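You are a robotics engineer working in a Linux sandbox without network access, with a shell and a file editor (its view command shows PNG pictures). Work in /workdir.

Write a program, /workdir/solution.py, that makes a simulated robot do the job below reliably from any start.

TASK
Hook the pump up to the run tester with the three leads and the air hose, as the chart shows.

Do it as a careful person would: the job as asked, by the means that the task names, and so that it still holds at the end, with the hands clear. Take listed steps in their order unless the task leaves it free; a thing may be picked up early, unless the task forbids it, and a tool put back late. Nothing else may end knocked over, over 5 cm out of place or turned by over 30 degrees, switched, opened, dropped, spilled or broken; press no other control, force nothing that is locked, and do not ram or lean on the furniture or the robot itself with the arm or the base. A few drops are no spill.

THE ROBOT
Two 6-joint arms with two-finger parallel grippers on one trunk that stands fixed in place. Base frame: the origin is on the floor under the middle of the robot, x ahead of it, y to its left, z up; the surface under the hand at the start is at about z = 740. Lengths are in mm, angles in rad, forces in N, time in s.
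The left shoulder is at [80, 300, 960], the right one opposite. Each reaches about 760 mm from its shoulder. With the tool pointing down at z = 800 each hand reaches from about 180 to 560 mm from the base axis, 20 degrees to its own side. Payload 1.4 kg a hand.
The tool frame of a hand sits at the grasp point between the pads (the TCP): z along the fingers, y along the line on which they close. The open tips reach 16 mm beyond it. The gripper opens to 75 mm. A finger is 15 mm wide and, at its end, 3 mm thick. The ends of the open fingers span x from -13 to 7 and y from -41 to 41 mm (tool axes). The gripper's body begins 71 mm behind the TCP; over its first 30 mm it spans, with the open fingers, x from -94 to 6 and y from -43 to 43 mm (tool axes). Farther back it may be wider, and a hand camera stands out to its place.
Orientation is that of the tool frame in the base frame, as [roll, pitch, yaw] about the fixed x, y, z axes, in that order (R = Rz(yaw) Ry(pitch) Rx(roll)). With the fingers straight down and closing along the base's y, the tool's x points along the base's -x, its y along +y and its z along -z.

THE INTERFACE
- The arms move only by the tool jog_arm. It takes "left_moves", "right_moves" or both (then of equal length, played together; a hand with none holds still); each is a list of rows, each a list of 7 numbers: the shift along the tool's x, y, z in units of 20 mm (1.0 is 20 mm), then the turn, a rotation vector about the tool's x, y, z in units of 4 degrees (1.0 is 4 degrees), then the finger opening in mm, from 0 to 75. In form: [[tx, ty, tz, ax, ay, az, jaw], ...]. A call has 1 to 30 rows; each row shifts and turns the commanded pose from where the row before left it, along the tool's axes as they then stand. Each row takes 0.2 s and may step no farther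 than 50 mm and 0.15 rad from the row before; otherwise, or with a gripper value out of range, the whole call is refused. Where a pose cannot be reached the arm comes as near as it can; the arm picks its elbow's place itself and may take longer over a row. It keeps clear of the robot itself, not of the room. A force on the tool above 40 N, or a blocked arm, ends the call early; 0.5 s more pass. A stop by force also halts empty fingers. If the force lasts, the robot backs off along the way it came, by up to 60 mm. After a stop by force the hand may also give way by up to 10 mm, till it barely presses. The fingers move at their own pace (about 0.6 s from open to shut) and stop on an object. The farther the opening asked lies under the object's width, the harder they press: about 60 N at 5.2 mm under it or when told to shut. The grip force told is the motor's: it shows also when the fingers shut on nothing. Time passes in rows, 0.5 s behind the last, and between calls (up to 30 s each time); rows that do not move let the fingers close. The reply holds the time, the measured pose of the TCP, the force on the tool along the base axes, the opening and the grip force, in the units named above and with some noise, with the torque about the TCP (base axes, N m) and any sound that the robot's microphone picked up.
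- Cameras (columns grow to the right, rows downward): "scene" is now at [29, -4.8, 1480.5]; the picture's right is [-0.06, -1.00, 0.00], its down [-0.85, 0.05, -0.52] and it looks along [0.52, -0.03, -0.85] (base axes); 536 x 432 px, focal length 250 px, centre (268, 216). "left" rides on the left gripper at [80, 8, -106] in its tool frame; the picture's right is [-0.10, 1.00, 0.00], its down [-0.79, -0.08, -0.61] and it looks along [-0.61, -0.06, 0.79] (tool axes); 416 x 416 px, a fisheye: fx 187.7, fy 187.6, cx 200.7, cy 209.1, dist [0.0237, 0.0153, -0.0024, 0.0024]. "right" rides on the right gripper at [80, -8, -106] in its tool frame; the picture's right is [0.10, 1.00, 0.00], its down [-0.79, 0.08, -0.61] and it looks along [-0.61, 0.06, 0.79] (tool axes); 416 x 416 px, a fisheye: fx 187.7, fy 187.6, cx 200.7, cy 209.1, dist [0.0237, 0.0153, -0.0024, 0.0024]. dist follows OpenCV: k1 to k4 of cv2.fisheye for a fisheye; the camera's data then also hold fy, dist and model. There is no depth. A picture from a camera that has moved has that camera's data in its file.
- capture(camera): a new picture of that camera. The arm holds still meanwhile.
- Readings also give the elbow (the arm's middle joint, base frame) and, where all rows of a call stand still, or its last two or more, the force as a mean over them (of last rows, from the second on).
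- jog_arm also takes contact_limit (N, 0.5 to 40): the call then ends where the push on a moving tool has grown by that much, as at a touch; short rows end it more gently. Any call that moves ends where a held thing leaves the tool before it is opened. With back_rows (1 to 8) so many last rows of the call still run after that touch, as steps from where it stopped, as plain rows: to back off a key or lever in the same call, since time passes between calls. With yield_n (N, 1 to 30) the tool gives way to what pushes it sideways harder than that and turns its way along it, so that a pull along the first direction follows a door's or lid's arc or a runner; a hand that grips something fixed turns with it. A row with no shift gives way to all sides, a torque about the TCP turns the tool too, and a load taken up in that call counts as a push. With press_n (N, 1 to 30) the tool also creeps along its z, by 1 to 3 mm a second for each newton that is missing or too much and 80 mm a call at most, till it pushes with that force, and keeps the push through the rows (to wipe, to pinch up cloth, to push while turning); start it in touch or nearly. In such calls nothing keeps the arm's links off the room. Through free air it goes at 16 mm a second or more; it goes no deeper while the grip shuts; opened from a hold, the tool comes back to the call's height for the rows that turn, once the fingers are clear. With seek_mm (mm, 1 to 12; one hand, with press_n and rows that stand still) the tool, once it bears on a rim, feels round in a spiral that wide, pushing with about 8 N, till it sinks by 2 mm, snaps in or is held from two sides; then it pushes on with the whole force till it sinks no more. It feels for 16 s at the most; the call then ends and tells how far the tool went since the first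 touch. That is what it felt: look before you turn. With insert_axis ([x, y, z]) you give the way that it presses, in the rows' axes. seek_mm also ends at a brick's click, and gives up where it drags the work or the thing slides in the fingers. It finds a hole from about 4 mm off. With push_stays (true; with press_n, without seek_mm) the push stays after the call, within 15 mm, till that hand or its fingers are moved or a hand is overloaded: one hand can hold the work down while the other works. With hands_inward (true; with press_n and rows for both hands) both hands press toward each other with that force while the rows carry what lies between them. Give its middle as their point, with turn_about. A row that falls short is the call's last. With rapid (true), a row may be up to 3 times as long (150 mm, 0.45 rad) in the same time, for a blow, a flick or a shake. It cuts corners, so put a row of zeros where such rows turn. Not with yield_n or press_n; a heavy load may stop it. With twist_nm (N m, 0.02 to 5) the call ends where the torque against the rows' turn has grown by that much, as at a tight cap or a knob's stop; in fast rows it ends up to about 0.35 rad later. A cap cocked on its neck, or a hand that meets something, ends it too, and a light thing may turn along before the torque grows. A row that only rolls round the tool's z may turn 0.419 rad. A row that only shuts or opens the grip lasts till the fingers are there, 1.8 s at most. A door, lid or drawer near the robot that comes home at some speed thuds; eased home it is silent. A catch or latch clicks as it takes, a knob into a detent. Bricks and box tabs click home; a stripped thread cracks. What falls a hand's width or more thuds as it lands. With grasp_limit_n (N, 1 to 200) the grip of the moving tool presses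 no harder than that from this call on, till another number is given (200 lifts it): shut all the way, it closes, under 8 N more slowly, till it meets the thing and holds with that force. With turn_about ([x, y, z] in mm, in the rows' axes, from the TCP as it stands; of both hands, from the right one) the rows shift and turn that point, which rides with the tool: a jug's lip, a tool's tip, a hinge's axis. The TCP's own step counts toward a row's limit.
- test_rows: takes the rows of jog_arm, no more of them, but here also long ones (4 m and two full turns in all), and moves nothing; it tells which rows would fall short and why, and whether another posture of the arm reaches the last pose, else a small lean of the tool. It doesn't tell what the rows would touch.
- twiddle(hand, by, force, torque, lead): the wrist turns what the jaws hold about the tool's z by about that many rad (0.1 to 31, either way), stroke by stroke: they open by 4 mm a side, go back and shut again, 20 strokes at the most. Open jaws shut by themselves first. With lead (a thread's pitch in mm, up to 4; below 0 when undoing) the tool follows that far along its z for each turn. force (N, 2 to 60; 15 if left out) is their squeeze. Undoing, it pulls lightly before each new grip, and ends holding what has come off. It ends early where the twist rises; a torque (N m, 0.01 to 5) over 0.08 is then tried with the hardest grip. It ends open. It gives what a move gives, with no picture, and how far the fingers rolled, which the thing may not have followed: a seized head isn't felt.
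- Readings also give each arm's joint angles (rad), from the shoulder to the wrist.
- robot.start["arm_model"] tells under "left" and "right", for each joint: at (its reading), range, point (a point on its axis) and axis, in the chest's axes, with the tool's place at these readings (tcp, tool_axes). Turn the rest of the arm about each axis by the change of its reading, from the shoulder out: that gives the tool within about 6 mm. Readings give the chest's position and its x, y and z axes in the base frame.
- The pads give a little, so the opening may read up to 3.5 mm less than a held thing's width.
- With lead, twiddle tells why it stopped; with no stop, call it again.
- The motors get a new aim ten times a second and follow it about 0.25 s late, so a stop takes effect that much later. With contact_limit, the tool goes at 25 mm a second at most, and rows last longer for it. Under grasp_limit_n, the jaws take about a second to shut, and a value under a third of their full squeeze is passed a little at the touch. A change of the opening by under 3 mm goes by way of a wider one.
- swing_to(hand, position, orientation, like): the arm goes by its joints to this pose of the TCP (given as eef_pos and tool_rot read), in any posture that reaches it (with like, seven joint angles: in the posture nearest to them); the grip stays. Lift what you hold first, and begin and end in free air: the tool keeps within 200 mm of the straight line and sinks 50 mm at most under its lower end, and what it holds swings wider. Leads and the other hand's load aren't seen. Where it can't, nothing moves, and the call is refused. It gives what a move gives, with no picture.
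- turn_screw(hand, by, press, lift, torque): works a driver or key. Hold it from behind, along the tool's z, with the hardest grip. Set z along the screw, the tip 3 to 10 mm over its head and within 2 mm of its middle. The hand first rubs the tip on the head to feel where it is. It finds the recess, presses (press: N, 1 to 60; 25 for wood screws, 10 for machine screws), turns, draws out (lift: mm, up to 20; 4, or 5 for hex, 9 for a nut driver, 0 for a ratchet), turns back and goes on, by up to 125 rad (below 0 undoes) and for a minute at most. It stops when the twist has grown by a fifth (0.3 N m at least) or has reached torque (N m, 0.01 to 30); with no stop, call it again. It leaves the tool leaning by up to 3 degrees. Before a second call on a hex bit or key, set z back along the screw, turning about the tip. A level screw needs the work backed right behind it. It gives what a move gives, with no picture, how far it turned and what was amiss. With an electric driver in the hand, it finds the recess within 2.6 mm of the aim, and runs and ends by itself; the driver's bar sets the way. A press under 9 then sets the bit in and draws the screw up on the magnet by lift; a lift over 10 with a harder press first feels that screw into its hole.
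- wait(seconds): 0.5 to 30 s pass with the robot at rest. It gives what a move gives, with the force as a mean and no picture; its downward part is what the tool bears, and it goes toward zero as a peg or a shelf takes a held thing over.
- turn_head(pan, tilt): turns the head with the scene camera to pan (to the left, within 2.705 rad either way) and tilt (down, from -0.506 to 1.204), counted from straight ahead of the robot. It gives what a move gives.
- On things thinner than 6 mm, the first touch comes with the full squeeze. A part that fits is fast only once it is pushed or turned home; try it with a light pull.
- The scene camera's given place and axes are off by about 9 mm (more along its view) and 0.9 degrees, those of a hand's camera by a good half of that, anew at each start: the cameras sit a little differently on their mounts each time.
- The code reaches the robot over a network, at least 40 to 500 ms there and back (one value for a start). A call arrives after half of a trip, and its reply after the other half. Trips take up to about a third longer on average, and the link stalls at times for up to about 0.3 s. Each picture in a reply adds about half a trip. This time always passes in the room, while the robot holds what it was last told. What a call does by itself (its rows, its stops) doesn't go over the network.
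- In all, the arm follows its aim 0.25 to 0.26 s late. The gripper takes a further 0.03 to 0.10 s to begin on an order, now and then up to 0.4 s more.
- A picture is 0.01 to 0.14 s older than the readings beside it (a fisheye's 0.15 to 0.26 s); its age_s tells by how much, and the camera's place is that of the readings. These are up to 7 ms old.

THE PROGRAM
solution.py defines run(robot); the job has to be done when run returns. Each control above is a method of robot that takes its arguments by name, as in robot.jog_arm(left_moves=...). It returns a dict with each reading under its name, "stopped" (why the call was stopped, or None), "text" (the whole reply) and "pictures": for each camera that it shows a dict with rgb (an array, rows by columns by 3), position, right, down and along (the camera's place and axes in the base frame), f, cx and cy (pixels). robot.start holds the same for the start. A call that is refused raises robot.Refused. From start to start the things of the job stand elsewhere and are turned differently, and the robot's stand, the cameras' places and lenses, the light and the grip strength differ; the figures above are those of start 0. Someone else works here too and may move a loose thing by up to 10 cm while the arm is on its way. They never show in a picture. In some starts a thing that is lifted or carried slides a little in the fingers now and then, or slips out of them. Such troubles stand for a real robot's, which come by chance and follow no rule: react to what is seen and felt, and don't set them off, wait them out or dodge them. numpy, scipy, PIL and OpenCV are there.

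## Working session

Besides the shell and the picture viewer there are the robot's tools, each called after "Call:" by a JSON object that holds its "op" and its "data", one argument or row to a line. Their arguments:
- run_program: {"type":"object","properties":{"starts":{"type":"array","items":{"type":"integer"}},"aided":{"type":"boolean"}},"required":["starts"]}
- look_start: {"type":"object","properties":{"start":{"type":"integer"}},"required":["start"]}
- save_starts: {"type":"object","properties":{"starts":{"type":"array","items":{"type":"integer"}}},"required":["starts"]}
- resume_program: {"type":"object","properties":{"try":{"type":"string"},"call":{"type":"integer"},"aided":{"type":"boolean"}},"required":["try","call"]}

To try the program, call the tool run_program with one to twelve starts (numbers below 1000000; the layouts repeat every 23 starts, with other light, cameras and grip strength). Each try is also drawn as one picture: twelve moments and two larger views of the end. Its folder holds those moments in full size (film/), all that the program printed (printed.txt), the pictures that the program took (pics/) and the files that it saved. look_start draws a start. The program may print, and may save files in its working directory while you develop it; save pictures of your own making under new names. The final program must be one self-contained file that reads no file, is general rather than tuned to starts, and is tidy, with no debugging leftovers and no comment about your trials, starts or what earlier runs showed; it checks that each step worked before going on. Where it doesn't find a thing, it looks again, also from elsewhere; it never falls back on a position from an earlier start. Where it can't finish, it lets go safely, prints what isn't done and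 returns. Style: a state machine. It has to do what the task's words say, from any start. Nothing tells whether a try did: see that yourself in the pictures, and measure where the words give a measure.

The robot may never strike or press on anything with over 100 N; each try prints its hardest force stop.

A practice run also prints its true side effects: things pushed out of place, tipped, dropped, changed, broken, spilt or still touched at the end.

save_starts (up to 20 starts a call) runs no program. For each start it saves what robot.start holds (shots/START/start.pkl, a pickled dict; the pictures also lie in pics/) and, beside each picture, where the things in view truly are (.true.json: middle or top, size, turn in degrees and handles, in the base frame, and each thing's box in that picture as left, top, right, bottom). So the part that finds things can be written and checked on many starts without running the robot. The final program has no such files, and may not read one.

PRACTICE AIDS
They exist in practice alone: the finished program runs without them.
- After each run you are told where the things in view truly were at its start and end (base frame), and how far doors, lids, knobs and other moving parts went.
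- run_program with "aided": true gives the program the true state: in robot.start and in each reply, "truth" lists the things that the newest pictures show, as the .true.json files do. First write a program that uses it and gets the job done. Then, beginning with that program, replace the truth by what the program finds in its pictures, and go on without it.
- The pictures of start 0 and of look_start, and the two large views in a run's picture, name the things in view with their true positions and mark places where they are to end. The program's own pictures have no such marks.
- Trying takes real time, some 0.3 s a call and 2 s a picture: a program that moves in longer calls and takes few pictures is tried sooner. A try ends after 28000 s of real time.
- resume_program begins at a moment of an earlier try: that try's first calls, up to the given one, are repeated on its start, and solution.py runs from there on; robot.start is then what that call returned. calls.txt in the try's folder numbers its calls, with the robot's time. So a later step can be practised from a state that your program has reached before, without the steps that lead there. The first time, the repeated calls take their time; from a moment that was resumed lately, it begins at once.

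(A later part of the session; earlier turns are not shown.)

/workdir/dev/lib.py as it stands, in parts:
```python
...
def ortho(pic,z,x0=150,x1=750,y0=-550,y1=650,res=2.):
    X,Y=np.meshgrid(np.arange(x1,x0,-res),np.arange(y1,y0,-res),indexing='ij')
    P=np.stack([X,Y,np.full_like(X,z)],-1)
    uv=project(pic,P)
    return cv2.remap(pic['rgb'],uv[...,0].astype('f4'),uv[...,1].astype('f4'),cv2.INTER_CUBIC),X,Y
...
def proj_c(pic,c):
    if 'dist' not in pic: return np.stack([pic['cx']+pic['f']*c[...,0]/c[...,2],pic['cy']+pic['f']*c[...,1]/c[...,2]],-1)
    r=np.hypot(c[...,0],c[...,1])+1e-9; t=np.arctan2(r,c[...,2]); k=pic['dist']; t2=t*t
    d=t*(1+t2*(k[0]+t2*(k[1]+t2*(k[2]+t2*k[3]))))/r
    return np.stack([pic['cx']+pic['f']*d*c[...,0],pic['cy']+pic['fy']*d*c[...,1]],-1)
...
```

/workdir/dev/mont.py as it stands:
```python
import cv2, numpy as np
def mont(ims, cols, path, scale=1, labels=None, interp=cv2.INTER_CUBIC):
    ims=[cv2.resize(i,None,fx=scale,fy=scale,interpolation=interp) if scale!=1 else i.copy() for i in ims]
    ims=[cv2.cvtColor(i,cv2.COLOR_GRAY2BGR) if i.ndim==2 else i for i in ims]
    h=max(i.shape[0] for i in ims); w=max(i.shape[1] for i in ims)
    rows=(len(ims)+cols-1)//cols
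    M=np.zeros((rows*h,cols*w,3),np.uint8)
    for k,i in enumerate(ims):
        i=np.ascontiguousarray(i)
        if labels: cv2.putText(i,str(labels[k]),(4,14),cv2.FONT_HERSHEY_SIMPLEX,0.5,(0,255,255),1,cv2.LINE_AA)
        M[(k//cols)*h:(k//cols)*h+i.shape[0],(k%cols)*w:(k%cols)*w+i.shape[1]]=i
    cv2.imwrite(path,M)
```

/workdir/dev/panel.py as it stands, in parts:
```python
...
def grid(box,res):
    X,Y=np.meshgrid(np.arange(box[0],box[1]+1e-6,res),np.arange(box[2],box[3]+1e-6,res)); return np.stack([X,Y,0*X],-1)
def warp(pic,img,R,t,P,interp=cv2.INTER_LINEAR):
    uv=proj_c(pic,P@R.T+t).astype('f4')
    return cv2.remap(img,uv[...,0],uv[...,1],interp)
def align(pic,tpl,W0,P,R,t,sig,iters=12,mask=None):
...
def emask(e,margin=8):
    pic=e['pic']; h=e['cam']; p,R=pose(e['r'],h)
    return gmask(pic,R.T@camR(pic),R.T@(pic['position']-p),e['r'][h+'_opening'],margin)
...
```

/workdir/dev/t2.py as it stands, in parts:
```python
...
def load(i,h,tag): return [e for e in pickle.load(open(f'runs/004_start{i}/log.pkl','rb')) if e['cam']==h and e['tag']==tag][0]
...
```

```bash
cd /workdir; cat > dev/t11.py <<'E'
import os; os.environ['OPENBLAS_NUM_THREADS']='1'
import sys,glob,pickle,warnings; sys.path.insert(0,'dev'); warnings.simplefilter('ignore')
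from mont import *
from panel import *
np.set_printoptions(suppress=True,linewidth=200)
n=sys.argv[1]; D=pickle.load(open(f'dev/tpl_{n}.pkl','rb')); col=D['col']; box=D['box']; E=[e for e in D['E'] if e['ncc']>.9]
NB={'pump':(-18,108,-33,14),'tester':(-32,155,-84,16)}[n]; pitch={'pump':28,'tester':36}[n]
holes=np.array([[0,0],[29.5,0],[59,0],[93,0]] if n=='pump' else [[0,0],[36,0],[72,0],[119.6,0]],float)
def centres(tpl,holes,box):
    holes=holes.copy()
    for k in range(4):
        c=(holes[k]-[box[0],box[2]])*2
        for _ in range(6):
            sub=cv2.getRectSubPix(tpl,(31,31),tuple(c)); w=np.abs(sub-np.median(sub)); w=np.maximum(w-.25*w.max(),0)
            yy,xx=np.mgrid[-15:16,-15:16]; c=c+[(w*xx).sum()/w.sum(),(w*yy).sum()/w.sum()]
        holes[k]=c/2+[box[0],box[2]]
    return holes
for rnd in range(3):
    P=grid(box,.5); tpl=(col@[.3,.59,.11]).astype('f4'); W0=np.ones_like(tpl)
    S=np.zeros(P.shape[:2]+(3,)); N=np.zeros(P.shape[:2]); obs=[]
    gx=np.linspace(box[0]+8,box[1]-8,4); gy=np.linspace(box[2]+4,0,3); Q=np.array([(x,y) for x in gx for y in gy])
    for e in E:
        pic=e['pic']; m=emask(e)
        e['R'],e['t'],e['ncc'],e['vis']=align(pic,tpl[::2,::2],W0[::2,::2],P[::2,::2],e['R'],e['t'],(1,0) if rnd else (0,),mask=m,iters=8)
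        if not e['ncc']>.9: continue
        I=warp(pic,pic['rgb'].astype('f4'),e['R'],e['t'],P,cv2.INTER_CUBIC); M=warp(pic,m,e['R'],e['t'],P)>.99
        gI=(I@[.3,.59,.11]).astype('f4'); g=tpl[M].mean()/gI[M].mean(); I*=g
        sharp=(cv2.Laplacian(gI*g,-1,ksize=5)[M]**2).mean()/(cv2.Laplacian(tpl,-1,ksize=5)[M]**2).mean()
        Ms=cv2.GaussianBlur(M.astype('f4'),(0,0),4)**4*M
        S+=I*Ms[...,None]*sharp**2; N+=Ms*sharp**2
        if M.mean()>.93 and rnd<2:
            try: cc,H=cv2.findTransformECC(tpl,gI,np.eye(3,dtype='f4'),cv2.MOTION_HOMOGRAPHY,(3,40,1e-6),M.astype('u1'),1)
            except cv2.error: continue
            q=cv2.perspectiveTransform(((Q-[box[0],box[2]])*2)[None],H.astype(float))[0]/2+[box[0],box[2]]
            obs.append((e,proj_c(pic,np.c_[q,0*q[:,0]]@e['R'].T+e['t'])))
    col=S/N[...,None]; holes=centres((col@[.3,.59,.11]).astype('f4'),holes,box)
    if rnd==2: break
    def Hm(x): return np.array([[1,x[0],0],[0,1+x[1],0],[x[2]/1000,x[3]/1000,1]])
    def f1(x,y,e,uv):
        q=cv2.perspectiveTransform(Q[None],Hm(x))[0]; q=np.c_[q,0*q[:,0]]
        return (proj_c(e['pic'],q@(e['R']@rv(y[:3]/100)).T+e['t']+y[3:])-uv).ravel()
    x=np.zeros(4); Y=np.zeros((len(obs),6))
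    for it in range(6):
        A=[];B=[];keep=[]
        for i,(e,uv) in enumerate(obs):
            r=f1(x,Y[i],e,uv); Jx=np.stack([(f1(x+d,Y[i],e,uv)-r)/1e-4 for d in np.eye(4)*1e-4],1); Jy=np.stack([(f1(x,Y[i]+d,e,uv)-r)/1e-3 for d in np.eye(6)*1e-3],1)
            pin=np.linalg.pinv(Jy); Pn=np.eye(24)-Jy@pin; w=1/np.sqrt(1+((Pn@r).std()/.1)**2)
            A.append(w*Pn@Jx); B.append(w*Pn@r); keep.append((pin,r,Jx))
        dx=-np.linalg.lstsq(np.vstack(A),np.concatenate(B),rcond=None)[0]; x+=dx
        for i,(pin,r,Jx) in enumerate(keep): Y[i]-=pin@(r+Jx@dx)
    H=Hm(x); hh=cv2.perspectiveTransform(holes[None],H)[0]; sc=2*pitch/(hh[2,0]-hh[0,0])
    a=np.polyfit(hh[:,0],hh[:,1],1)[0]; o=np.array([hh[:3,0].mean()-pitch/sc,0]); o[1]=np.polyval(np.polyfit(hh[:,0],hh[:,1],1),o[0])
    Rr=np.array([[1,a],[-a,1]])*sc; S2=np.eye(3); S2[:2,:2]=Rr; S2[:2,2]=-Rr@o; H=S2@H
    holes=cv2.perspectiveTransform(holes[None],H)[0]
    print(n,len(obs),x.round(4),np.median(np.abs(np.concatenate(B))).round(3),holes.round(2).tolist())
    Pn=grid(NB,.5); q=cv2.perspectiveTransform(Pn[...,:2].reshape(1,-1,2),np.linalg.inv(H)).reshape(*Pn.shape[:2],2)
    q=((q-[box[0],box[2]])*2).astype('f4'); col=cv2.remap(col.astype('f4'),q[...,0],q[...,1],cv2.INTER_CUBIC,borderMode=cv2.BORDER_REPLICATE); box=NB
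    for i,(e,uv) in enumerate(obs): e['R']=e['R']@rv(Y[i,:3]/100); e['t']=e['t']+Y[i,3:]
    for e in E: e['t']=(e['t']+e['R']@np.r_[o,0])*sc
print(holes.round(2).tolist())
pickle.dump(dict(col=col,E=E,box=box),open(f'dev/tpl_{n}.pkl','wb'))
E
(python3 dev/t11.py pump & python3 dev/t11.py tester; wait); python3 dev/t10.py;  python3 -c "
import sys,pickle; sys.path.insert(0,'dev')
from mont import *
mont([np.clip(pickle.load(open(f'dev/tpl_{n}.pkl','rb'))['col'][...,::-1]*1.6,0,255).astype('u1') for n in ('pump','tester')],2,'v/a.png',2)"
```

```text
pump 75 [ 0.0164  0.0116 -0.0069  0.2173] 0.033 [[0.04, -0.01], [27.93, 0.03], [56.04, -0.05], [87.91, 0.02]]
pump 75 [-0.0031 -0.0007  0.0096 -0.0211] 0.03 [[0.03, 0.01], [27.95, 0.02], [56.03, -0.07], [87.8, 0.04]]
[[0.08, -0.06], [27.97, -0.06], [56.02, -0.13], [87.8, -0.01]]
tester 73 [-0.0015  0.0001 -0.0008 -0.0136] 0.019 [[-0.0, 0.01], [36.0, -0.01], [72.0, 0.0], [119.98, 0.0]]
tester 73 [ 0.0007 -0.0002 -0.0027  0.0071] 0.019 [[-0.0, 0.0], [36.0, -0.01], [72.0, 0.0], [119.99, 0.0]]
[[-0.01, 0.01], [36.0, -0.01], [72.01, 0.0], [120.01, -0.01]]
pump 0 14 dq [-0.3  0.3 -0.3  1.7 -0.   0.1] cam [-1.7 -0.3 14.1 -0.3 -0.1 -0.1] O [-13.6   4.4   8.2] sc 1.4 rms [0.7 0.9 0.7 0.2 1.2 0.3]
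pump 3 14 dq [ 0.2  0.4  0.3 -1.6  2.4 -2.2] cam [-3.   6.2 -2.4 -0.2 -0.1 -0.2] O [-6.8 10.6  5.7] sc 0.5 rms [1.2 0.7 0.5 0.3 0.7 0.6]
pump 7 14 dq [-0.2 -0.4  0.5 -0.9  1.6 -1.9] cam [ 0.   1.2 -0.3 -0.2 -0.1 -0.1] O [-7.7 14.1  7. ] sc 1.7 rms [0.7 0.6 0.8 0.2 0.6 0.4]
pump 9 10 dq [-0.1 -0.5  0.1 -3.4  1.9 -2.3] cam [ 0.4 -3.6 -7.1 -0.8  0.1  0.2] O [4.6 9.1 9.2] sc 1.8 rms [0.9 0.9 0.9 0.2 0.9 0.3]
pump 13 13 dq [-0.3 -0.6 -0.1  0.6  0.7  1.4] cam [-0.5 -0.7 -1.5 -0.2  0.   0. ] O [-10.3   8.3  11.4] sc 1.4 rms [0.3 0.4 0.7 0.2 1.1 0.4]
pump 17 11 dq [-0.8  0.2 -0.2  0.4 -1.1 -4.9] cam [ 0.2  2.3 -3.8  0.2  0.3  0.2] O [-8.6  7.7  7.5] sc 0.2 rms [0.8 0.4 0.6 0.2 0.4 0.6]
[0.19812473 0.26310801 0.30314086]
tester 0 14 dq [ 0.2 -0.3 -0.1  3.8  0.1  0.4] cam [-5.3 -1.6  5.7 -0.   0.2  0.2] O [-13.3   2.3   0.2] sc 0.5 rms [0.8 0.5 0.7 0.1 0.1 0.1]
tester 3 14 dq [-0.1 -0.4  0.5  1.6 -0.5 -4.3] cam [-0.8  2.5  0.6 -0.1 -0.  -0.1] O [-7.8 -2.6 -1.3] sc 0.2 rms [1.1 0.8 1.5 0.3 0.3 0.4]
tester 7 14 dq [ 0.4 -0.3  0.5 -0.1  1.1 -1.1] cam [-0.5  7.7  1.9 -0.2  0.3  0.1] O [-3.7  1.3 -3. ] sc 0.7 rms [0.8 0.6 0.9 0.2 0.3 0.2]
tester 9 14 dq [-0.3  0.3  0.  -2.1 -1.2  2. ] cam [-0.8 -0.8  1.  -0.1  0.   0.1] O [ 8.5  4.2 -4.4] sc 0.6 rms [1.  0.9 1.  0.2 0.2 0.3]
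tester 13 14 dq [-1.1 -0.1  1.2 -0.2 -2.6  1.3] cam [12.2 -3.4 -4.  -0.7  0.3  0.3] O [-3.7  3.7 -6.9] sc 1.0 rms [0.6 0.7 0.7 0.3 0.8 0.3]
tester 17 14 dq [ 1.1  0.2  0.6 -2.4  3.3 -0.1] cam [ 2.1  3.7 -4.9 -0.   0.4  0.1] O [ 6.1 -0.5 -7.3] sc 0.7 rms [0.7 0.6 0.9 0.3 0.3 0.2]
[0.24317606 0.30884783 0.34254536]
```

View /workdir/v/a.png

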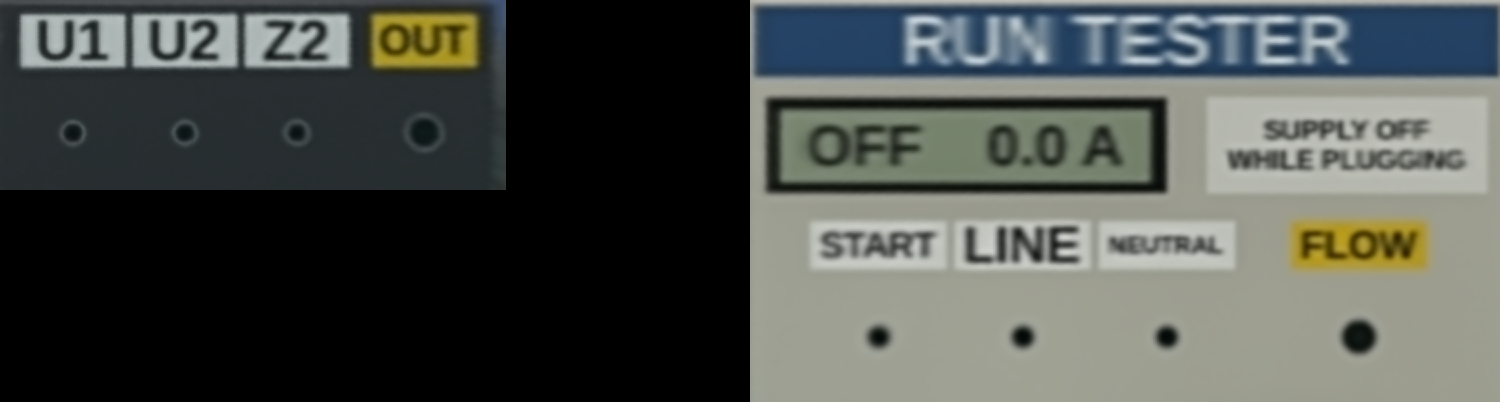

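```bash
cd /workdir; ls; ls dev; cat dev/kin.py; cat dev/lib.py; cat dev/panel.py; cat dev/mont.py
```

```text
dev
pics
runs
shots
solution.py
start0
v
__pycache__
kin.py
lib.py
mont.py
panel.py
seed.pkl
t1.py
t10.py
t11.py
t2.py
t3.py
t4.py
t5.py
t6.py
t7.py
t8.py
t9.py
tpl1.pkl
tplH.pkl
tpl_pump.pkl
tpl_tester.pkl
import numpy as np
from scipy.spatial.transform import Rotation as Rot
def rv(v): return Rot.from_rotvec(v).as_matrix()
def logR(R): return Rot.from_matrix(R).as_rotvec()
def Rz(a): return rv([0,0,a])
def Ry(a): return rv([0,a,0])
def Rx(a): return rv([a,0,0])
DOWN=np.diag([-1.,1,-1])
def tool(yaw,tilt,roll=0):
    "tool -x heads to yaw; fingers lean forward by tilt"
    return Rz(yaw)@Rx(roll)@Ry(-tilt)@DOWN
IDX=[0,1,3,4,5,6]
class Kin:
    def __init__(s,m,chest=(0,0,960.)):
        s.at=np.array(m['at'])[IDX]; s.rng=np.array(m['range'])[IDX]
        s.pt=np.array(m['point'])[IDX]+chest; s.ax=np.array(m['axis'],float)[IDX]
        s.ax/=np.linalg.norm(s.ax,axis=1)[:,None]
        s.p=np.array(m['tcp'])+chest
        u,_,vt=np.linalg.svd(np.array(m['tool_axes']).T); s.R=u@vt
    def fk(s,q,full=False):
        R=np.eye(3); t=np.zeros(3); P=[];A=[]
        for i in range(6):
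            P.append(R@s.pt[i]+t); A.append(R@s.ax[i])
            r=rv(s.ax[i]*(q[i]-s.at[i]))
            t=t+R@(s.pt[i]-r@s.pt[i]); R=R@r
        p=R@s.p+t; Rr=R@s.R
        if full: return p,Rr,np.array(P),np.array(A)
        return p,Rr
    def ik(s,p,R,q0,n=60):
        q=np.array(q0,float)
        for _ in range(n):
            pp,RR,P,A=s.fk(q,True)
            e=np.r_[p-pp,150*logR(R@RR.T)]
            if np.abs(e).max()<0.02: break
            J=np.vstack([np.cross(A,pp-P).T,150*A.T])
            dq=np.linalg.solve(J.T@J+25*np.eye(6),J.T@e)
            dq*=min(1,0.4/np.abs(dq).max())
            q=np.clip(q+dq,s.rng[:,0],s.rng[:,1])
        return q,np.linalg.norm(e)
    def margin(s,q): return np.minimum(q-s.rng[:,0],s.rng[:,1]-q).min()
import numpy as np, pickle, os, sys, cv2
from kin import *
def T(yaw,tilt,roll=0): return tool(np.radians(yaw),np.radians(tilt),np.radians(roll))
def pose(r,h): return np.array(r[h+'_eef_pos']),Rot.from_euler('xyz',r[h+'_tool_rot']).as_matrix()
class Bot:
    def __init__(s,robot):
        s.robot=robot; s.r=robot.start; s.log=[]
        s.cmd={h:pose(s.r,h) for h in ['left','right']}; s.jaw={h:s.r[h+'_opening'] for h in s.cmd}
        s.jaw={h:min(75,v) for h,v in s.jaw.items()}
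    def rows(s,h,p,R,jaw,step=30,n=None):
        p0,R0=s.cmd[h]; p=np.array(p,float)
        w=logR(R0.T@R)
        if n is None: n=int(max(np.linalg.norm(p-p0)/step,np.linalg.norm(w)/0.12))+1
        rows=[]
        for i in range(n):
            Ri=R0@rv(w*i/n)
            rows.append([float(x) for x in [*(Ri.T@(p-p0)/n/20),*(w/n/np.radians(4)),jaw]])
        return rows
    def go(s,h,p=None,R=None,jaw=None,step=30,n=None,say=True,**kw):
        if p is None: p=s.cmd[h][0]
        if R is None: R=s.cmd[h][1]
        if jaw is not None: s.jaw[h]=jaw
        p=np.array(p,float)
        r=s.robot.jog_arm(**{h+'_moves':s.rows(h,p,R,s.jaw[h],step,n)},**kw)
        s.r=r; s.cmd[h]=(p,R)
        pm,Rm=pose(r,h)
        if say: print(h,'t',r['t'],'p',pm,'err',np.round(pm-p,1),np.round(np.degrees(logR(Rm@R.T)),2),r['stopped'],'F',r[h+'_force'],'jaw',r[h+'_opening'],r[h+'_grasp_force'],[l for l in r['text'].split('\n') if 'sound' in l or 'click' in l or 'heard' in l])
        if r['stopped']: s.cmd[h]=(pm,Rm)
        return r
    def cap(s,c,tag=''):
        r=s.robot.capture(camera=c)
        e=dict(cam=c,pic=r['pictures'][c],truth=r.get('truth'),r={k:v for k,v in s.r.items() if k not in('pictures','truth')},tag=tag,cmd=dict(s.cmd))
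        s.log.append(e); return e
    def save(s): pickle.dump(s.log,open('log.pkl','wb'))
def ortho(pic,z,x0=150,x1=750,y0=-550,y1=650,res=2.):
    X,Y=np.meshgrid(np.arange(x1,x0,-res),np.arange(y1,y0,-res),indexing='ij')
    P=np.stack([X,Y,np.full_like(X,z)],-1)
    uv=project(pic,P)
    return cv2.remap(pic['rgb'],uv[...,0].astype('f4'),uv[...,1].astype('f4'),cv2.INTER_CUBIC),X,Y
def camR(pic):
    u,_,vt=np.linalg.svd(np.array([pic['right'],pic['down'],pic['along']]).T); return u@vt
def proj_c(pic,c):
    if 'dist' not in pic: return np.stack([pic['cx']+pic['f']*c[...,0]/c[...,2],pic['cy']+pic['f']*c[...,1]/c[...,2]],-1)
    r=np.hypot(c[...,0],c[...,1])+1e-9; t=np.arctan2(r,c[...,2]); k=pic['dist']; t2=t*t
    d=t*(1+t2*(k[0]+t2*(k[1]+t2*(k[2]+t2*k[3]))))/r
    return np.stack([pic['cx']+pic['f']*d*c[...,0],pic['cy']+pic['fy']*d*c[...,1]],-1)
def project(pic,P): return proj_c(pic,(np.asarray(P)-pic['position'])@camR(pic))
def ray_c(pic,uv):
    uv=np.asarray(uv,float)
    x=(uv[...,0]-pic['cx'])/pic['f']; y=(uv[...,1]-pic['cy'])/pic.get('fy',pic['f'])
    if 'dist' not in pic:
        d=np.stack([x,y,np.ones_like(x)],-1); return d/np.linalg.norm(d,axis=-1,keepdims=True)
    r=np.hypot(x,y)+1e-9; t=r.copy(); k=pic['dist']
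    for _ in range(8):
        t2=t*t; t=r/(1+t2*(k[0]+t2*(k[1]+t2*(k[2]+t2*k[3]))))
    return np.stack([np.sin(t)*x/r,np.sin(t)*y/r,np.cos(t)],-1)
def ray(pic,uv): return ray_c(pic,uv)@camR(pic).T
PUMP={0:(587,72),1:(587,272),2:(587,122),3:(587,122),4:(537,122),5:(587,222),6:(537,172),7:(587,222),8:(537,172),9:(537,222),10:(587,172),11:(587,222),12:(587,222),13:(587,272),14:(587,272),15:(587,222),16:(537,222),17:(537,172),18:(587,72),19:(587,122),20:(537,172),21:(587,272),22:(587,122)}
def startno(): return int(os.getcwd().split('start')[-1].split('_')[0])
HULL=np.array([[6,0,16],[-8,0,16],[6,45,-65],[6,-45,-65],[-94,45,-71],[-94,-45,-71],[-94,45,-101],[-94,-45,-101],[95,0,-100],[80,20,-106],[80,-20,-106],[-100,0,-200],[10,0,-200]],float)
from lib import *
from scipy.optimize import least_squares
# panel frame: X right (base -y), Y down (base -z), Z inward (base +x).  cam point = R@P+t
RP=np.array([[0,0,1.],[-1,0,0],[0,-1,0]])   # panel axes in base
def gray(pic): return pic['rgb'].astype('f4')@np.array([.3,.59,.11],'f4')
def grid(box,res):
    X,Y=np.meshgrid(np.arange(box[0],box[1]+1e-6,res),np.arange(box[2],box[3]+1e-6,res)); return np.stack([X,Y,0*X],-1)
def warp(pic,img,R,t,P,interp=cv2.INTER_LINEAR):
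    uv=proj_c(pic,P@R.T+t).astype('f4')
    return cv2.remap(img,uv[...,0],uv[...,1],interp)
def align(pic,tpl,W0,P,R,t,sig,iters=12,mask=None):
    g=gray(pic)
    for s in sig:
        gb=cv2.GaussianBlur(g,(0,0),s) if s else g
        res=P[0,1,0]-P[0,0,0]; mmpx=np.linalg.norm(R@P[P.shape[0]//2,P.shape[1]//2]+t)/pic['f']
        tb=cv2.GaussianBlur(tpl,(0,0),s*mmpx/res) if s else tpl
        lap=cv2.Laplacian(cv2.GaussianBlur(tb,(0,0),0.7/res),-1)
        gy,gx=np.gradient(tb,res)
        W=W0.copy()
        for it in range(iters):
            I=warp(pic,gb,R,t,P,cv2.INTER_CUBIC)
            M=W0*(warp(pic,mask,R,t,P)>0.99) if mask is not None else W0
            k=M>0
            x,y=P[k][:,0]/100,P[k][:,1]/100
            A=np.stack([tb[k],tb[k]*x,tb[k]*y,np.ones_like(x),x,y,lap[k]],1)
            w=W[k]*M[k]
            for _ in range(2):
                c=np.linalg.lstsq(A*w[:,None],I[k]*w,rcond=None)[0]
                r=I[k]-A@c; sc=1.5*np.median(np.abs(r))+0.02*abs(c[0])*tb[k].std()*4
                w=1/np.sqrt(1+(r/(1.5*sc))**2)**2
            W[k]=w
            # moving the panel by d (panel frame) shifts the seen point within the plane
            Pk=P[k]; C=-R.T@t; d=Pk-C
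            G=np.stack([gx[k],gy[k],-(gx[k]*d[:,0]+gy[k]*d[:,1])/d[:,2]],1)*c[0]
            J=np.hstack([G,np.cross(Pk,G)])
            J=np.hstack([J,-A])
            dx=-np.linalg.lstsq(J*w[:,None],r*w,rcond=None)[0][:6]
            t=t+R@dx[:3]; R=R@rv(dx[3:])
            if np.abs(dx[:3]).max()<0.01 and np.abs(dx[3:]).max()<2e-4: break
    ncc=np.corrcoef(I[k],tb[k])[0,1]
    return R,t,ncc,k.sum()/(W0>0).sum()
def finger_mask(pic):
    # open fingers: everything beyond the tips, except the gap
    m=np.ones((416,416),'f4')
    g=cv2.GaussianBlur(gray(pic),(0,0),1)
    return m
FING=np.array([[6,0,17],[6,3,17],[-8,0,16],[5,8,-5],[4,25,-55],[4,26,-70],[4,2,-70],[-70,-1,-50],[-85,20,-70]],float)
def gmask(pic,Rc,tc,j,margin):
    m=np.zeros((416,416),'u1')
    for sg in (1,-1):
        q=FING*[1,sg,1]+[0,sg*j/2,0]
        cv2.fillConvexPoly(m,cv2.convexHull(proj_c(pic,(q-tc)@Rc).round().astype('i4')),1)
    q=np.array([[6,-48,-68],[6,0,-68],[6,48,-68],[-90,48,-68],[-90,0,-68],[-90,-48,-68],[6,-45,-100],[6,45,-100],[-20,-30,-170],[-20,30,-170]],float)
    cv2.fillConvexPoly(m,cv2.convexHull(proj_c(pic,(q-tc)@Rc).round().astype('i4')),1)
    m=cv2.dilate(m,cv2.getStructuringElement(cv2.MORPH_ELLIPSE,(2*margin+1,)*2))
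    yy,xx=np.mgrid[:416,:416]; m[np.hypot(xx-pic['cx'],yy-pic['cy'])>205]=1
    return (1-m).astype('f4')
def emask(e,margin=8):
    pic=e['pic']; h=e['cam']; p,R=pose(e['r'],h)
    return gmask(pic,R.T@camR(pic),R.T@(pic['position']-p),e['r'][h+'_opening'],margin)
def rewarp(col,box,H):
    P=grid(box,.5)
    q=cv2.perspectiveTransform(P[...,:2].reshape(1,-1,2),np.linalg.inv(H)).reshape(*P.shape[:2],2)
    q=((q-[box[0],box[2]])*2).astype('f4'); return cv2.remap(col.astype('f4'),q[...,0],q[...,1],cv2.INTER_CUBIC,borderMode=cv2.BORDER_REPLICATE)
def coarse(pic,tpl,box,O,mask):
    best=(-1,); g=gray(pic); res=1.5
    t=cv2.resize(tpl,None,fx=.5/res,fy=.5/res,interpolation=cv2.INTER_AREA)
    R0=camR(pic).T@RP
    for dx in (-14,0,14):
        for a in (-5,0,5):
            R=R0@Rz(np.radians(a)); t0=camR(pic).T@(np.array(O)+[dx,0,0]-pic['position'])
            b=(box[0]-45,box[1]+45,box[2]-36,box[3]+36)
            im=warp(pic,g,R,t0,grid(b,res))
            s=cv2.matchTemplate(im,t,cv2.TM_CCOEFF_NORMED); _,v,_,l=cv2.minMaxLoc(s)
            if v>best[0]: best=(v,R,t0+R@np.array([l[0]*res-45+.5,l[1]*res-36+.5,0]))
    return best
import cv2, numpy as np
def mont(ims, cols, path, scale=1, labels=None, interp=cv2.INTER_CUBIC):
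    ims=[cv2.resize(i,None,fx=scale,fy=scale,interpolation=interp) if scale!=1 else i.copy() for i in ims]
    ims=[cv2.cvtColor(i,cv2.COLOR_GRAY2BGR) if i.ndim==2 else i for i in ims]
    h=max(i.shape[0] for i in ims); w=max(i.shape[1] for i in ims)
    rows=(len(ims)+cols-1)//cols
    M=np.zeros((rows*h,cols*w,3),np.uint8)
    for k,i in enumerate(ims):
        i=np.ascontiguousarray(i)
        if labels: cv2.putText(i,str(labels[k]),(4,14),cv2.FONT_HERSHEY_SIMPLEX,0.5,(0,255,255),1,cv2.LINE_AA)
        M[(k//cols)*h:(k//cols)*h+i.shape[0],(k%cols)*w:(k%cols)*w+i.shape[1]]=i
    cv2.imwrite(path,M)
```

```bash
cd /workdir; cat solution.py; cat dev/t10.py; ls runs; ls shots/0 shots/0/pics; cat shots/0/pics/000_scene.true.json | head -c 3000
```

```text
import sys; sys.path.insert(0,'/workdir/dev')
from lib import *
def run(robot):
    sys.stdout=open('out.txt','w')
    b=Bot(robot); n=startno(); px,py=PUMP[n%23]; rng=np.random.default_rng(n)
    for h,s in (('left',1),('right',-1)):
        b.go(h,[b.cmd[h][0][0],b.cmd[h][0][1],max(950,b.cmd[h][0][2])],T(0,0))
        b.go(h,[240,480*s,1030],T(0,0))
    b.cap('scene','scene')
    for h,s,c in (('left',1,np.array([px-46,py,805])),('right',-1,np.array([px-57,py-300,830]))):
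        k=Kin(robot.start['arm_model'][h]); yc=(py-130)
        b.go(h,[330,300*s,930],T(0,0)); b.go(h,[330,yc+s*70,860],T(0,-5))
        for j in (75,40,13): b.go(h,jaw=j,n=4); b.cap(h,f'jaw')
        b.go(h,[330,yc+s*70,900],T(0,20))
        cnt=0
        while cnt<14:
            yaw=rng.uniform(-55,55); el=rng.uniform(0,40); d=rng.uniform(140,260); off=rng.uniform(12,35)
            v=np.array([np.cos(np.radians(yaw))*np.cos(np.radians(el)),np.sin(np.radians(yaw))*np.cos(np.radians(el)),-np.sin(np.radians(el))])
            R=T(yaw+rng.uniform(-25,25),57-el+off,rng.uniform(-25,25)); p=c-d*v-R@[80,8*s,-106]
            H=HULL@R.T+p
            if H[:,0].max()>px-57-35 or H[:,2].min()<790: continue
            q,e=k.ik(p,R,[-s*np.arctan2(p[1]-300*s,p[0]-60),.6,1.5,.5,1.57,0])
            if e>.5 or k.margin(q)<.25: continue
            p0,R0=b.cmd[h]; w=logR(R0.T@R); ok=True
            for a in np.linspace(0,1,8):
                H=HULL@(R0@rv(w*a)).T+p0+(p-p0)*a
                if H[:,0].max()>px-57-25 or H[:,2].min()<775: ok=False
            if not ok: continue
            b.go(h,p,R); b.cap(h,'cal'); cnt+=1
        b.go(h,[330,yc+s*70,900],T(0,20))
        b.go(h,[240,480*s,1030],T(0,0))
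    b.save(); sys.stdout.close(); sys.stdout=sys.__stdout__
import os; os.environ['OPENBLAS_NUM_THREADS']='1'
import sys,glob,pickle,warnings; sys.path.insert(0,'dev'); warnings.simplefilter('ignore')
from panel import *
np.set_printoptions(suppress=True,linewidth=200)
for n,h in (('pump','left'),('tester','right')):
    D=pickle.load(open(f'dev/tpl_{n}.pkl','rb'))
    for i in (0,3,7,9,13,17):
        E=[e for e in D['E'] if e['i']==i and e['ncc']>.9 and e['vis']>.6]
        st=pickle.load(open(f'shots/{i}/start.pkl','rb')); k=Kin(st['arm_model'][h])
        O=np.array([*PUMP[i],0])+([-46,46,793] if n=='pump' else [-57,-240,805])
        def f(x,raw=False):
            r=[]
            for e in E:
                q=np.array(e['r'][h+'_joint angles'])[IDX]; p0,R0=k.fk(q); p1,R1=k.fk(q+np.radians(x[:6]))
                pic=e['pic']; Rc=R0.T@camR(pic); tc=R0.T@(pic['position']-p0)
                Rw=R1@Rc@rv(np.radians(x[9:12])); C=p1+R1@(tc+x[6:9])
                Rt=RP@e['R'].T; Ct=O+x[12:15]+RP@(-e['R'].T@e['t'])*(1+x[15]/100)
                c=O+x[12:15]+RP@[50,-15,0]
                r.append(np.r_[Rw.T@(c-C)-Rt.T@(c-Ct),np.degrees(logR(Rt@Rw.T))])
            r=np.array(r)
            if raw: return r
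            return np.r_[(r/[.7,.7,.7,.4,.4,.4]).ravel(),x[:6]/[.7,.7,.7,2,2,3],x[6:9]/3,x[9:12]/.3,x[12:15]/30,x[15]/3]
        s=least_squares(f,np.zeros(16),loss='soft_l1')
        r=f(s.x,True); print(n,i,len(E),'dq',s.x[:6].round(1),'cam',s.x[6:12].round(1),'O',s.x[12:15].round(1),'sc',s.x[15].round(1),'rms',np.sqrt((r**2).mean(0)).round(1))
    e=E[0]; q=np.array(e['r'][h+'_joint angles'])[IDX]
    print(np.array([k.fk(np.array(e['r'][h+'_joint angles'])[IDX])[0]-pose(e['r'],h)[0] for e in E]).std(0))
003_start0
004_start1
004_start10
004_start11
004_start12
004_start2
004_start3
004_start4
004_start5
004_start6
004_start7
004_start8
004_start9
005_start0
006_start0
007_start0
007_start13
007_start17
007_start3
007_start7
007_start9
shots/0:
pics
start.pkl

shots/0/pics:
000_left.json
000_left.png
000_left.true.json
000_right.json
000_right.png
000_right.true.json
000_scene.json
000_scene.png
000_scene.true.json
{"time_s": 0.0, "things": [{"name": "red test lead", "centre": [414.0, 245.0, 743.0], "corners": [[396.0, 126.0, 746.0], [461.0, 339.0, 742.0], [433.0, 346.0, 742.0], [354.0, 141.0, 746.0]], "top_z": 746.0, "box": [157, 228, 223, 254]}, {"name": "red plug", "centre": [347.0, 119.0, 746.0], "size": [13.0, 13.0, 50.0], "yaw": -19.0, "tilt": 90, "foot_top_z": [738.0, 754.0], "box": [218, 253, 233, 258]}, {"name": "red plug", "centre": [388.0, 105.0, 746.0], "size": [13.0, 13.0, 50.0], "yaw": -19.0, "tilt": 90, "foot_top_z": [738.0, 754.0], "box": [223, 240, 237, 246]}, {"name": "blue test lead", "centre": [329.0, -387.0, 743.0], "corners": [[330.0, -488.0, 742.0], [367.0, -273.0, 746.0], [325.0, -267.0, 746.0], [300.0, -485.0, 742.0]], "top_z": 746.0, "box": [347, 240, 419, 257]}, {"name": "blue plug", "centre": [328.0, -244.0, 746.0], "size": [13.0, 13.0, 50.0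], "yaw": -8.0, "tilt": 90, "foot_top_z": [738.0, 754.0], "box": [332, 250, 348, 255]}, {"name": "blue plug", "centre": [372.0, -251.0, 746.0], "size": [13.0, 13.0, 50.0], "yaw": -10.0, "tilt": 90, "foot_top_z": [738.0, 754.0], "box": [331, 238, 347, 242]}, {"name": "purple test lead", "centre": [516.0, 383.0, 743.0], "corners": [[556.0, 269.0, 746.0], [594.0, 290.0, 746.0], [477.0, 484.0, 742.0], [453.0, 467.0, 742.0]], "top_z": 746.0, "box": [126, 196, 184, 234]}, {"name": "purple plug", "centre": [567.0, 249.0, 746.0], "size": [13.0, 13.0, 50.0], "yaw": 30.0, "tilt": 90, "foot_top_z": [738.0, 754.0], "box": [184, 198, 197, 205]}, {"name": "purple plug", "centre": [605.0, 270.0, 746.0], "size": [13.0, 13.0, 50.0], "yaw": 30.0, "tilt": 90, "foot_top_z": [738.0, 754.0], "box": [179, 190, 192, 197]}, {"name": "yellow air hose", "centre": [362.0, -301.0, 745.0], "corners": [[370.0, -407.0, 746.0], [395.0, -185.0, 747.0], [351.0, -182.0, 747.0], [340.0, -408.0, 747.0]], "top_z": 748.0, "box": [318, 234, 391, 251]}, {"name": "hose plug", "centre": [352.0, -159.0, 747.0], "size": [16.0, 16.0, 50.0], "yaw": -3.0, "tilt": 90, "foot_top_z": [737.0, 758.0], "box": [304, 245, 320, 250]}, {"name": "hose plug", "centre": [396.0, -162.0, 747.0], "size": [16.0, 16.0, 50.0], "yaw": -3.0, "tilt": 90, "foot_top_z": [737.0, 758.0], "box": [303, 232, 318, 237]}, {"name": "finished twin pump", "centre": [587.0, 72.0, 859.0], "size": [204.0, 114.0, 215.0], "yaw": -90.0, "tilt": 0, "foot_top_z": [752.0, 967.0], "box": [199, 143, 266, 202]}, {"name": "hook-up chart", "centre": [791.0, -92.0, 948.0], "size": [420.0, 210.0, 415.0], "yaw": -88.0, "tilt": 0, "foot_top_z": [740.0, 1155.0], "box": [205, 25, 351, 173]}]}
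```

```bash
cd /workdir; ls v | tail -50; ls runs/005_start0 runs/007_start0; python3 -c "
import pickle,numpy as np
s=pickle.load(open('shots/0/start.pkl','rb'))
print(s.keys()); print(s['text']); print(s['arm_model']['left']); print(s['arm_model']['right'])
print({k:v for k,v in s['pictures']['left'].items() if k!='rgb'})
"
```

```text
a.png
b.png
c.png
left.png
right.png
runs/005_start0:
calls.txt
film
film.png
log.pkl
out.txt
pics
printed.txt
solution.py

runs/007_start0:
calls.txt
film
film.png
log.pkl
out.txt
pics
printed.txt
solution.py
dict_keys(['stopped', 'text', 't', 'left_eef_pos', 'left_tool_rot', 'left_force', 'left_wrist_torque', 'left_opening', 'left_grasp_force', 'left_joint angles', 'left_elbow', 'right_eef_pos', 'right_tool_rot', 'right_force', 'right_wrist_torque', 'right_opening', 'right_grasp_force', 'right_joint angles', 'right_elbow', 'chest position', 'chest axes', 'head pan, tilt', 'pictures', 'arm_model'])
t: 0.0
left_eef_pos: [398.2, 297.8, 882.4]
left_tool_rot: [-3.137, -0.002, 3.135]
left_force: [-0.5, -0.5, -0.2]
left_wrist_torque: [-0.01, 0.02, 0.0]
left_opening: 75.1
left_grasp_force: 0.1
left_joint angles: [0.003, 0.475, 0.0, 1.625, 1.042, 1.566, -0.003]
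left_elbow: [200.4, 300.0, 1196.5]
right_eef_pos: [398.5, -299.5, 882.2]
right_tool_rot: [-3.138, 0.0, -3.135]
right_force: [1.3, 0.7, 0.0]
right_wrist_torque: [-0.02, 0.01, -0.02]
right_opening: 74.9
right_grasp_force: 0.0
right_joint angles: [0.003, 0.475, 0.0, 1.625, 1.04, 1.574, -0.003]
right_elbow: [203.2, -298.3, 1194.4]
chest position: [0.2, 0.1, 960.1]
chest axes: [[1.0, 0.0, 0.0], [0.0, 1.0, 0.0], [0.0, 0.0, 1.0]]
head pan, tilt: [-0.065, 1.019]
{'at': [0.00419, 0.47525, 0.0, 1.62543, 1.04231, 1.56608, -0.00262], 'range': [[-2.58309, 3.01942], [-1.53589, 2.05949], [0.0, 0.0], [0.03491, 3.05433], [-1.53589, 1.53589], [0.03491, 3.10669], [-2.05949, 2.05949]], 'point': [[60.0, 300.0, -40.9], [80.0, 299.9, 0.0], [80.0, 299.9, 0.0], [200.8, 299.4, 234.8], [442.5, 298.3, 162.7], [481.9, 298.2, 88.7], [442.4, 298.2, 53.4]], 'axis': [[0.0, 0.0, -1.0], [0.0043, 1.0, 0.0], [0.0, 0.0, 0.0], [0.0043, 1.0, 0.0], [0.0043, 1.0, 0.0], [1.0, -0.0043, -0.0012], [0.0013, 0.0047, 1.0]], 'slides': [False, False, False, False, False, False, False], 'tcp': [398.2, 297.9, -77.5], 'tool_axes': [[-1.0, 0.0069, 0.0012], [0.0069, 1.0, -0.0047], [-0.0013, -0.0047, -1.0]]}
{'at': [0.00436, 0.47525, 0.0, 1.62525, 1.04109, 1.57499, -0.00349], 'range': [[-2.58309, 3.01942], [-1.53589, 2.05949], [0.0, 0.0], [0.03491, 3.05433], [-1.53589, 1.53589], [0.03491, 3.10669], [-2.05949, 2.05949]], 'point': [[60.0, -300.0, -40.9], [80.0, -299.9, 0.0], [80.0, -299.9, 0.0], [200.8, -299.4, 234.7], [442.5, -298.3, 162.7], [482.0, -298.2, 88.7], [442.6, -298.5, 53.4]], 'axis': [[0.0, 0.0, 1.0], [-0.0043, 1.0, 0.0], [0.0, 0.0, 0.0], [-0.0043, 1.0, 0.0], [-0.0043, 1.0, 0.0], [-1.0, -0.0043, 0.0], [0.0, -0.0042, -1.0]], 'slides': [False, False, False, False, False, False, False], 'tcp': [398.6, -299.4, -77.6], 'tool_axes':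 [[-1.0, -0.0078, 0.0], [-0.0078, 1.0, -0.0042], [0.0, -0.0042, -1.0]]}
{'position': array([319.8, 306.5, 989.1]), 'right': array([ 0.1048,  0.9945, -0.0051]), 'down': array([ 0.7872, -0.0797,  0.6115]), 'along': array([ 0.6078, -0.0681, -0.7912]), 'f': 187.7, 'cx': 200.7, 'cy': 209.1, 'fy': 187.6, 'dist': array([ 0.0237,  0.0153, -0.0024,  0.0024]), 'model': 'fisheye', 'age_s': 0.226}
```

View /workdir/start0/pics/000_scene.png

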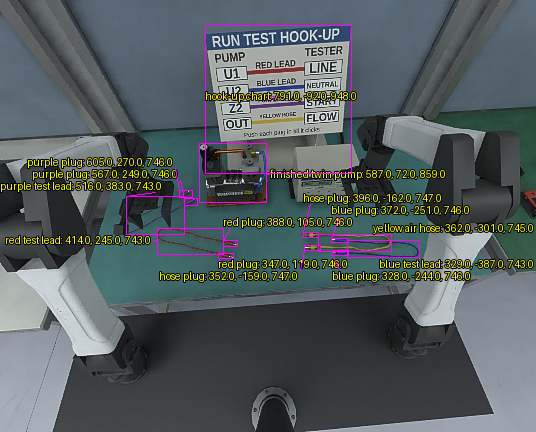

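```bash
cd /workdir; cat > dev/t12.py <<'E'
import sys,glob,pickle,json; sys.path.insert(0,'dev')
from lib import *
from mont import mont
ims=[]
for i in range(1,13):
    L=pickle.load(open(f'runs/004_start{i}/log.pkl','rb'))
    e=[e for e in L if e['cam']=='scene'][0]
    im,X,Y=ortho(e['pic'],746,150,750,-600,700,2.5)
    ims.append(im[...,::-1])
mont(ims,3,'v/a.png',labels=list(range(1,13)))
E
python3 dev/t12.py
```

```text
(no output)
```

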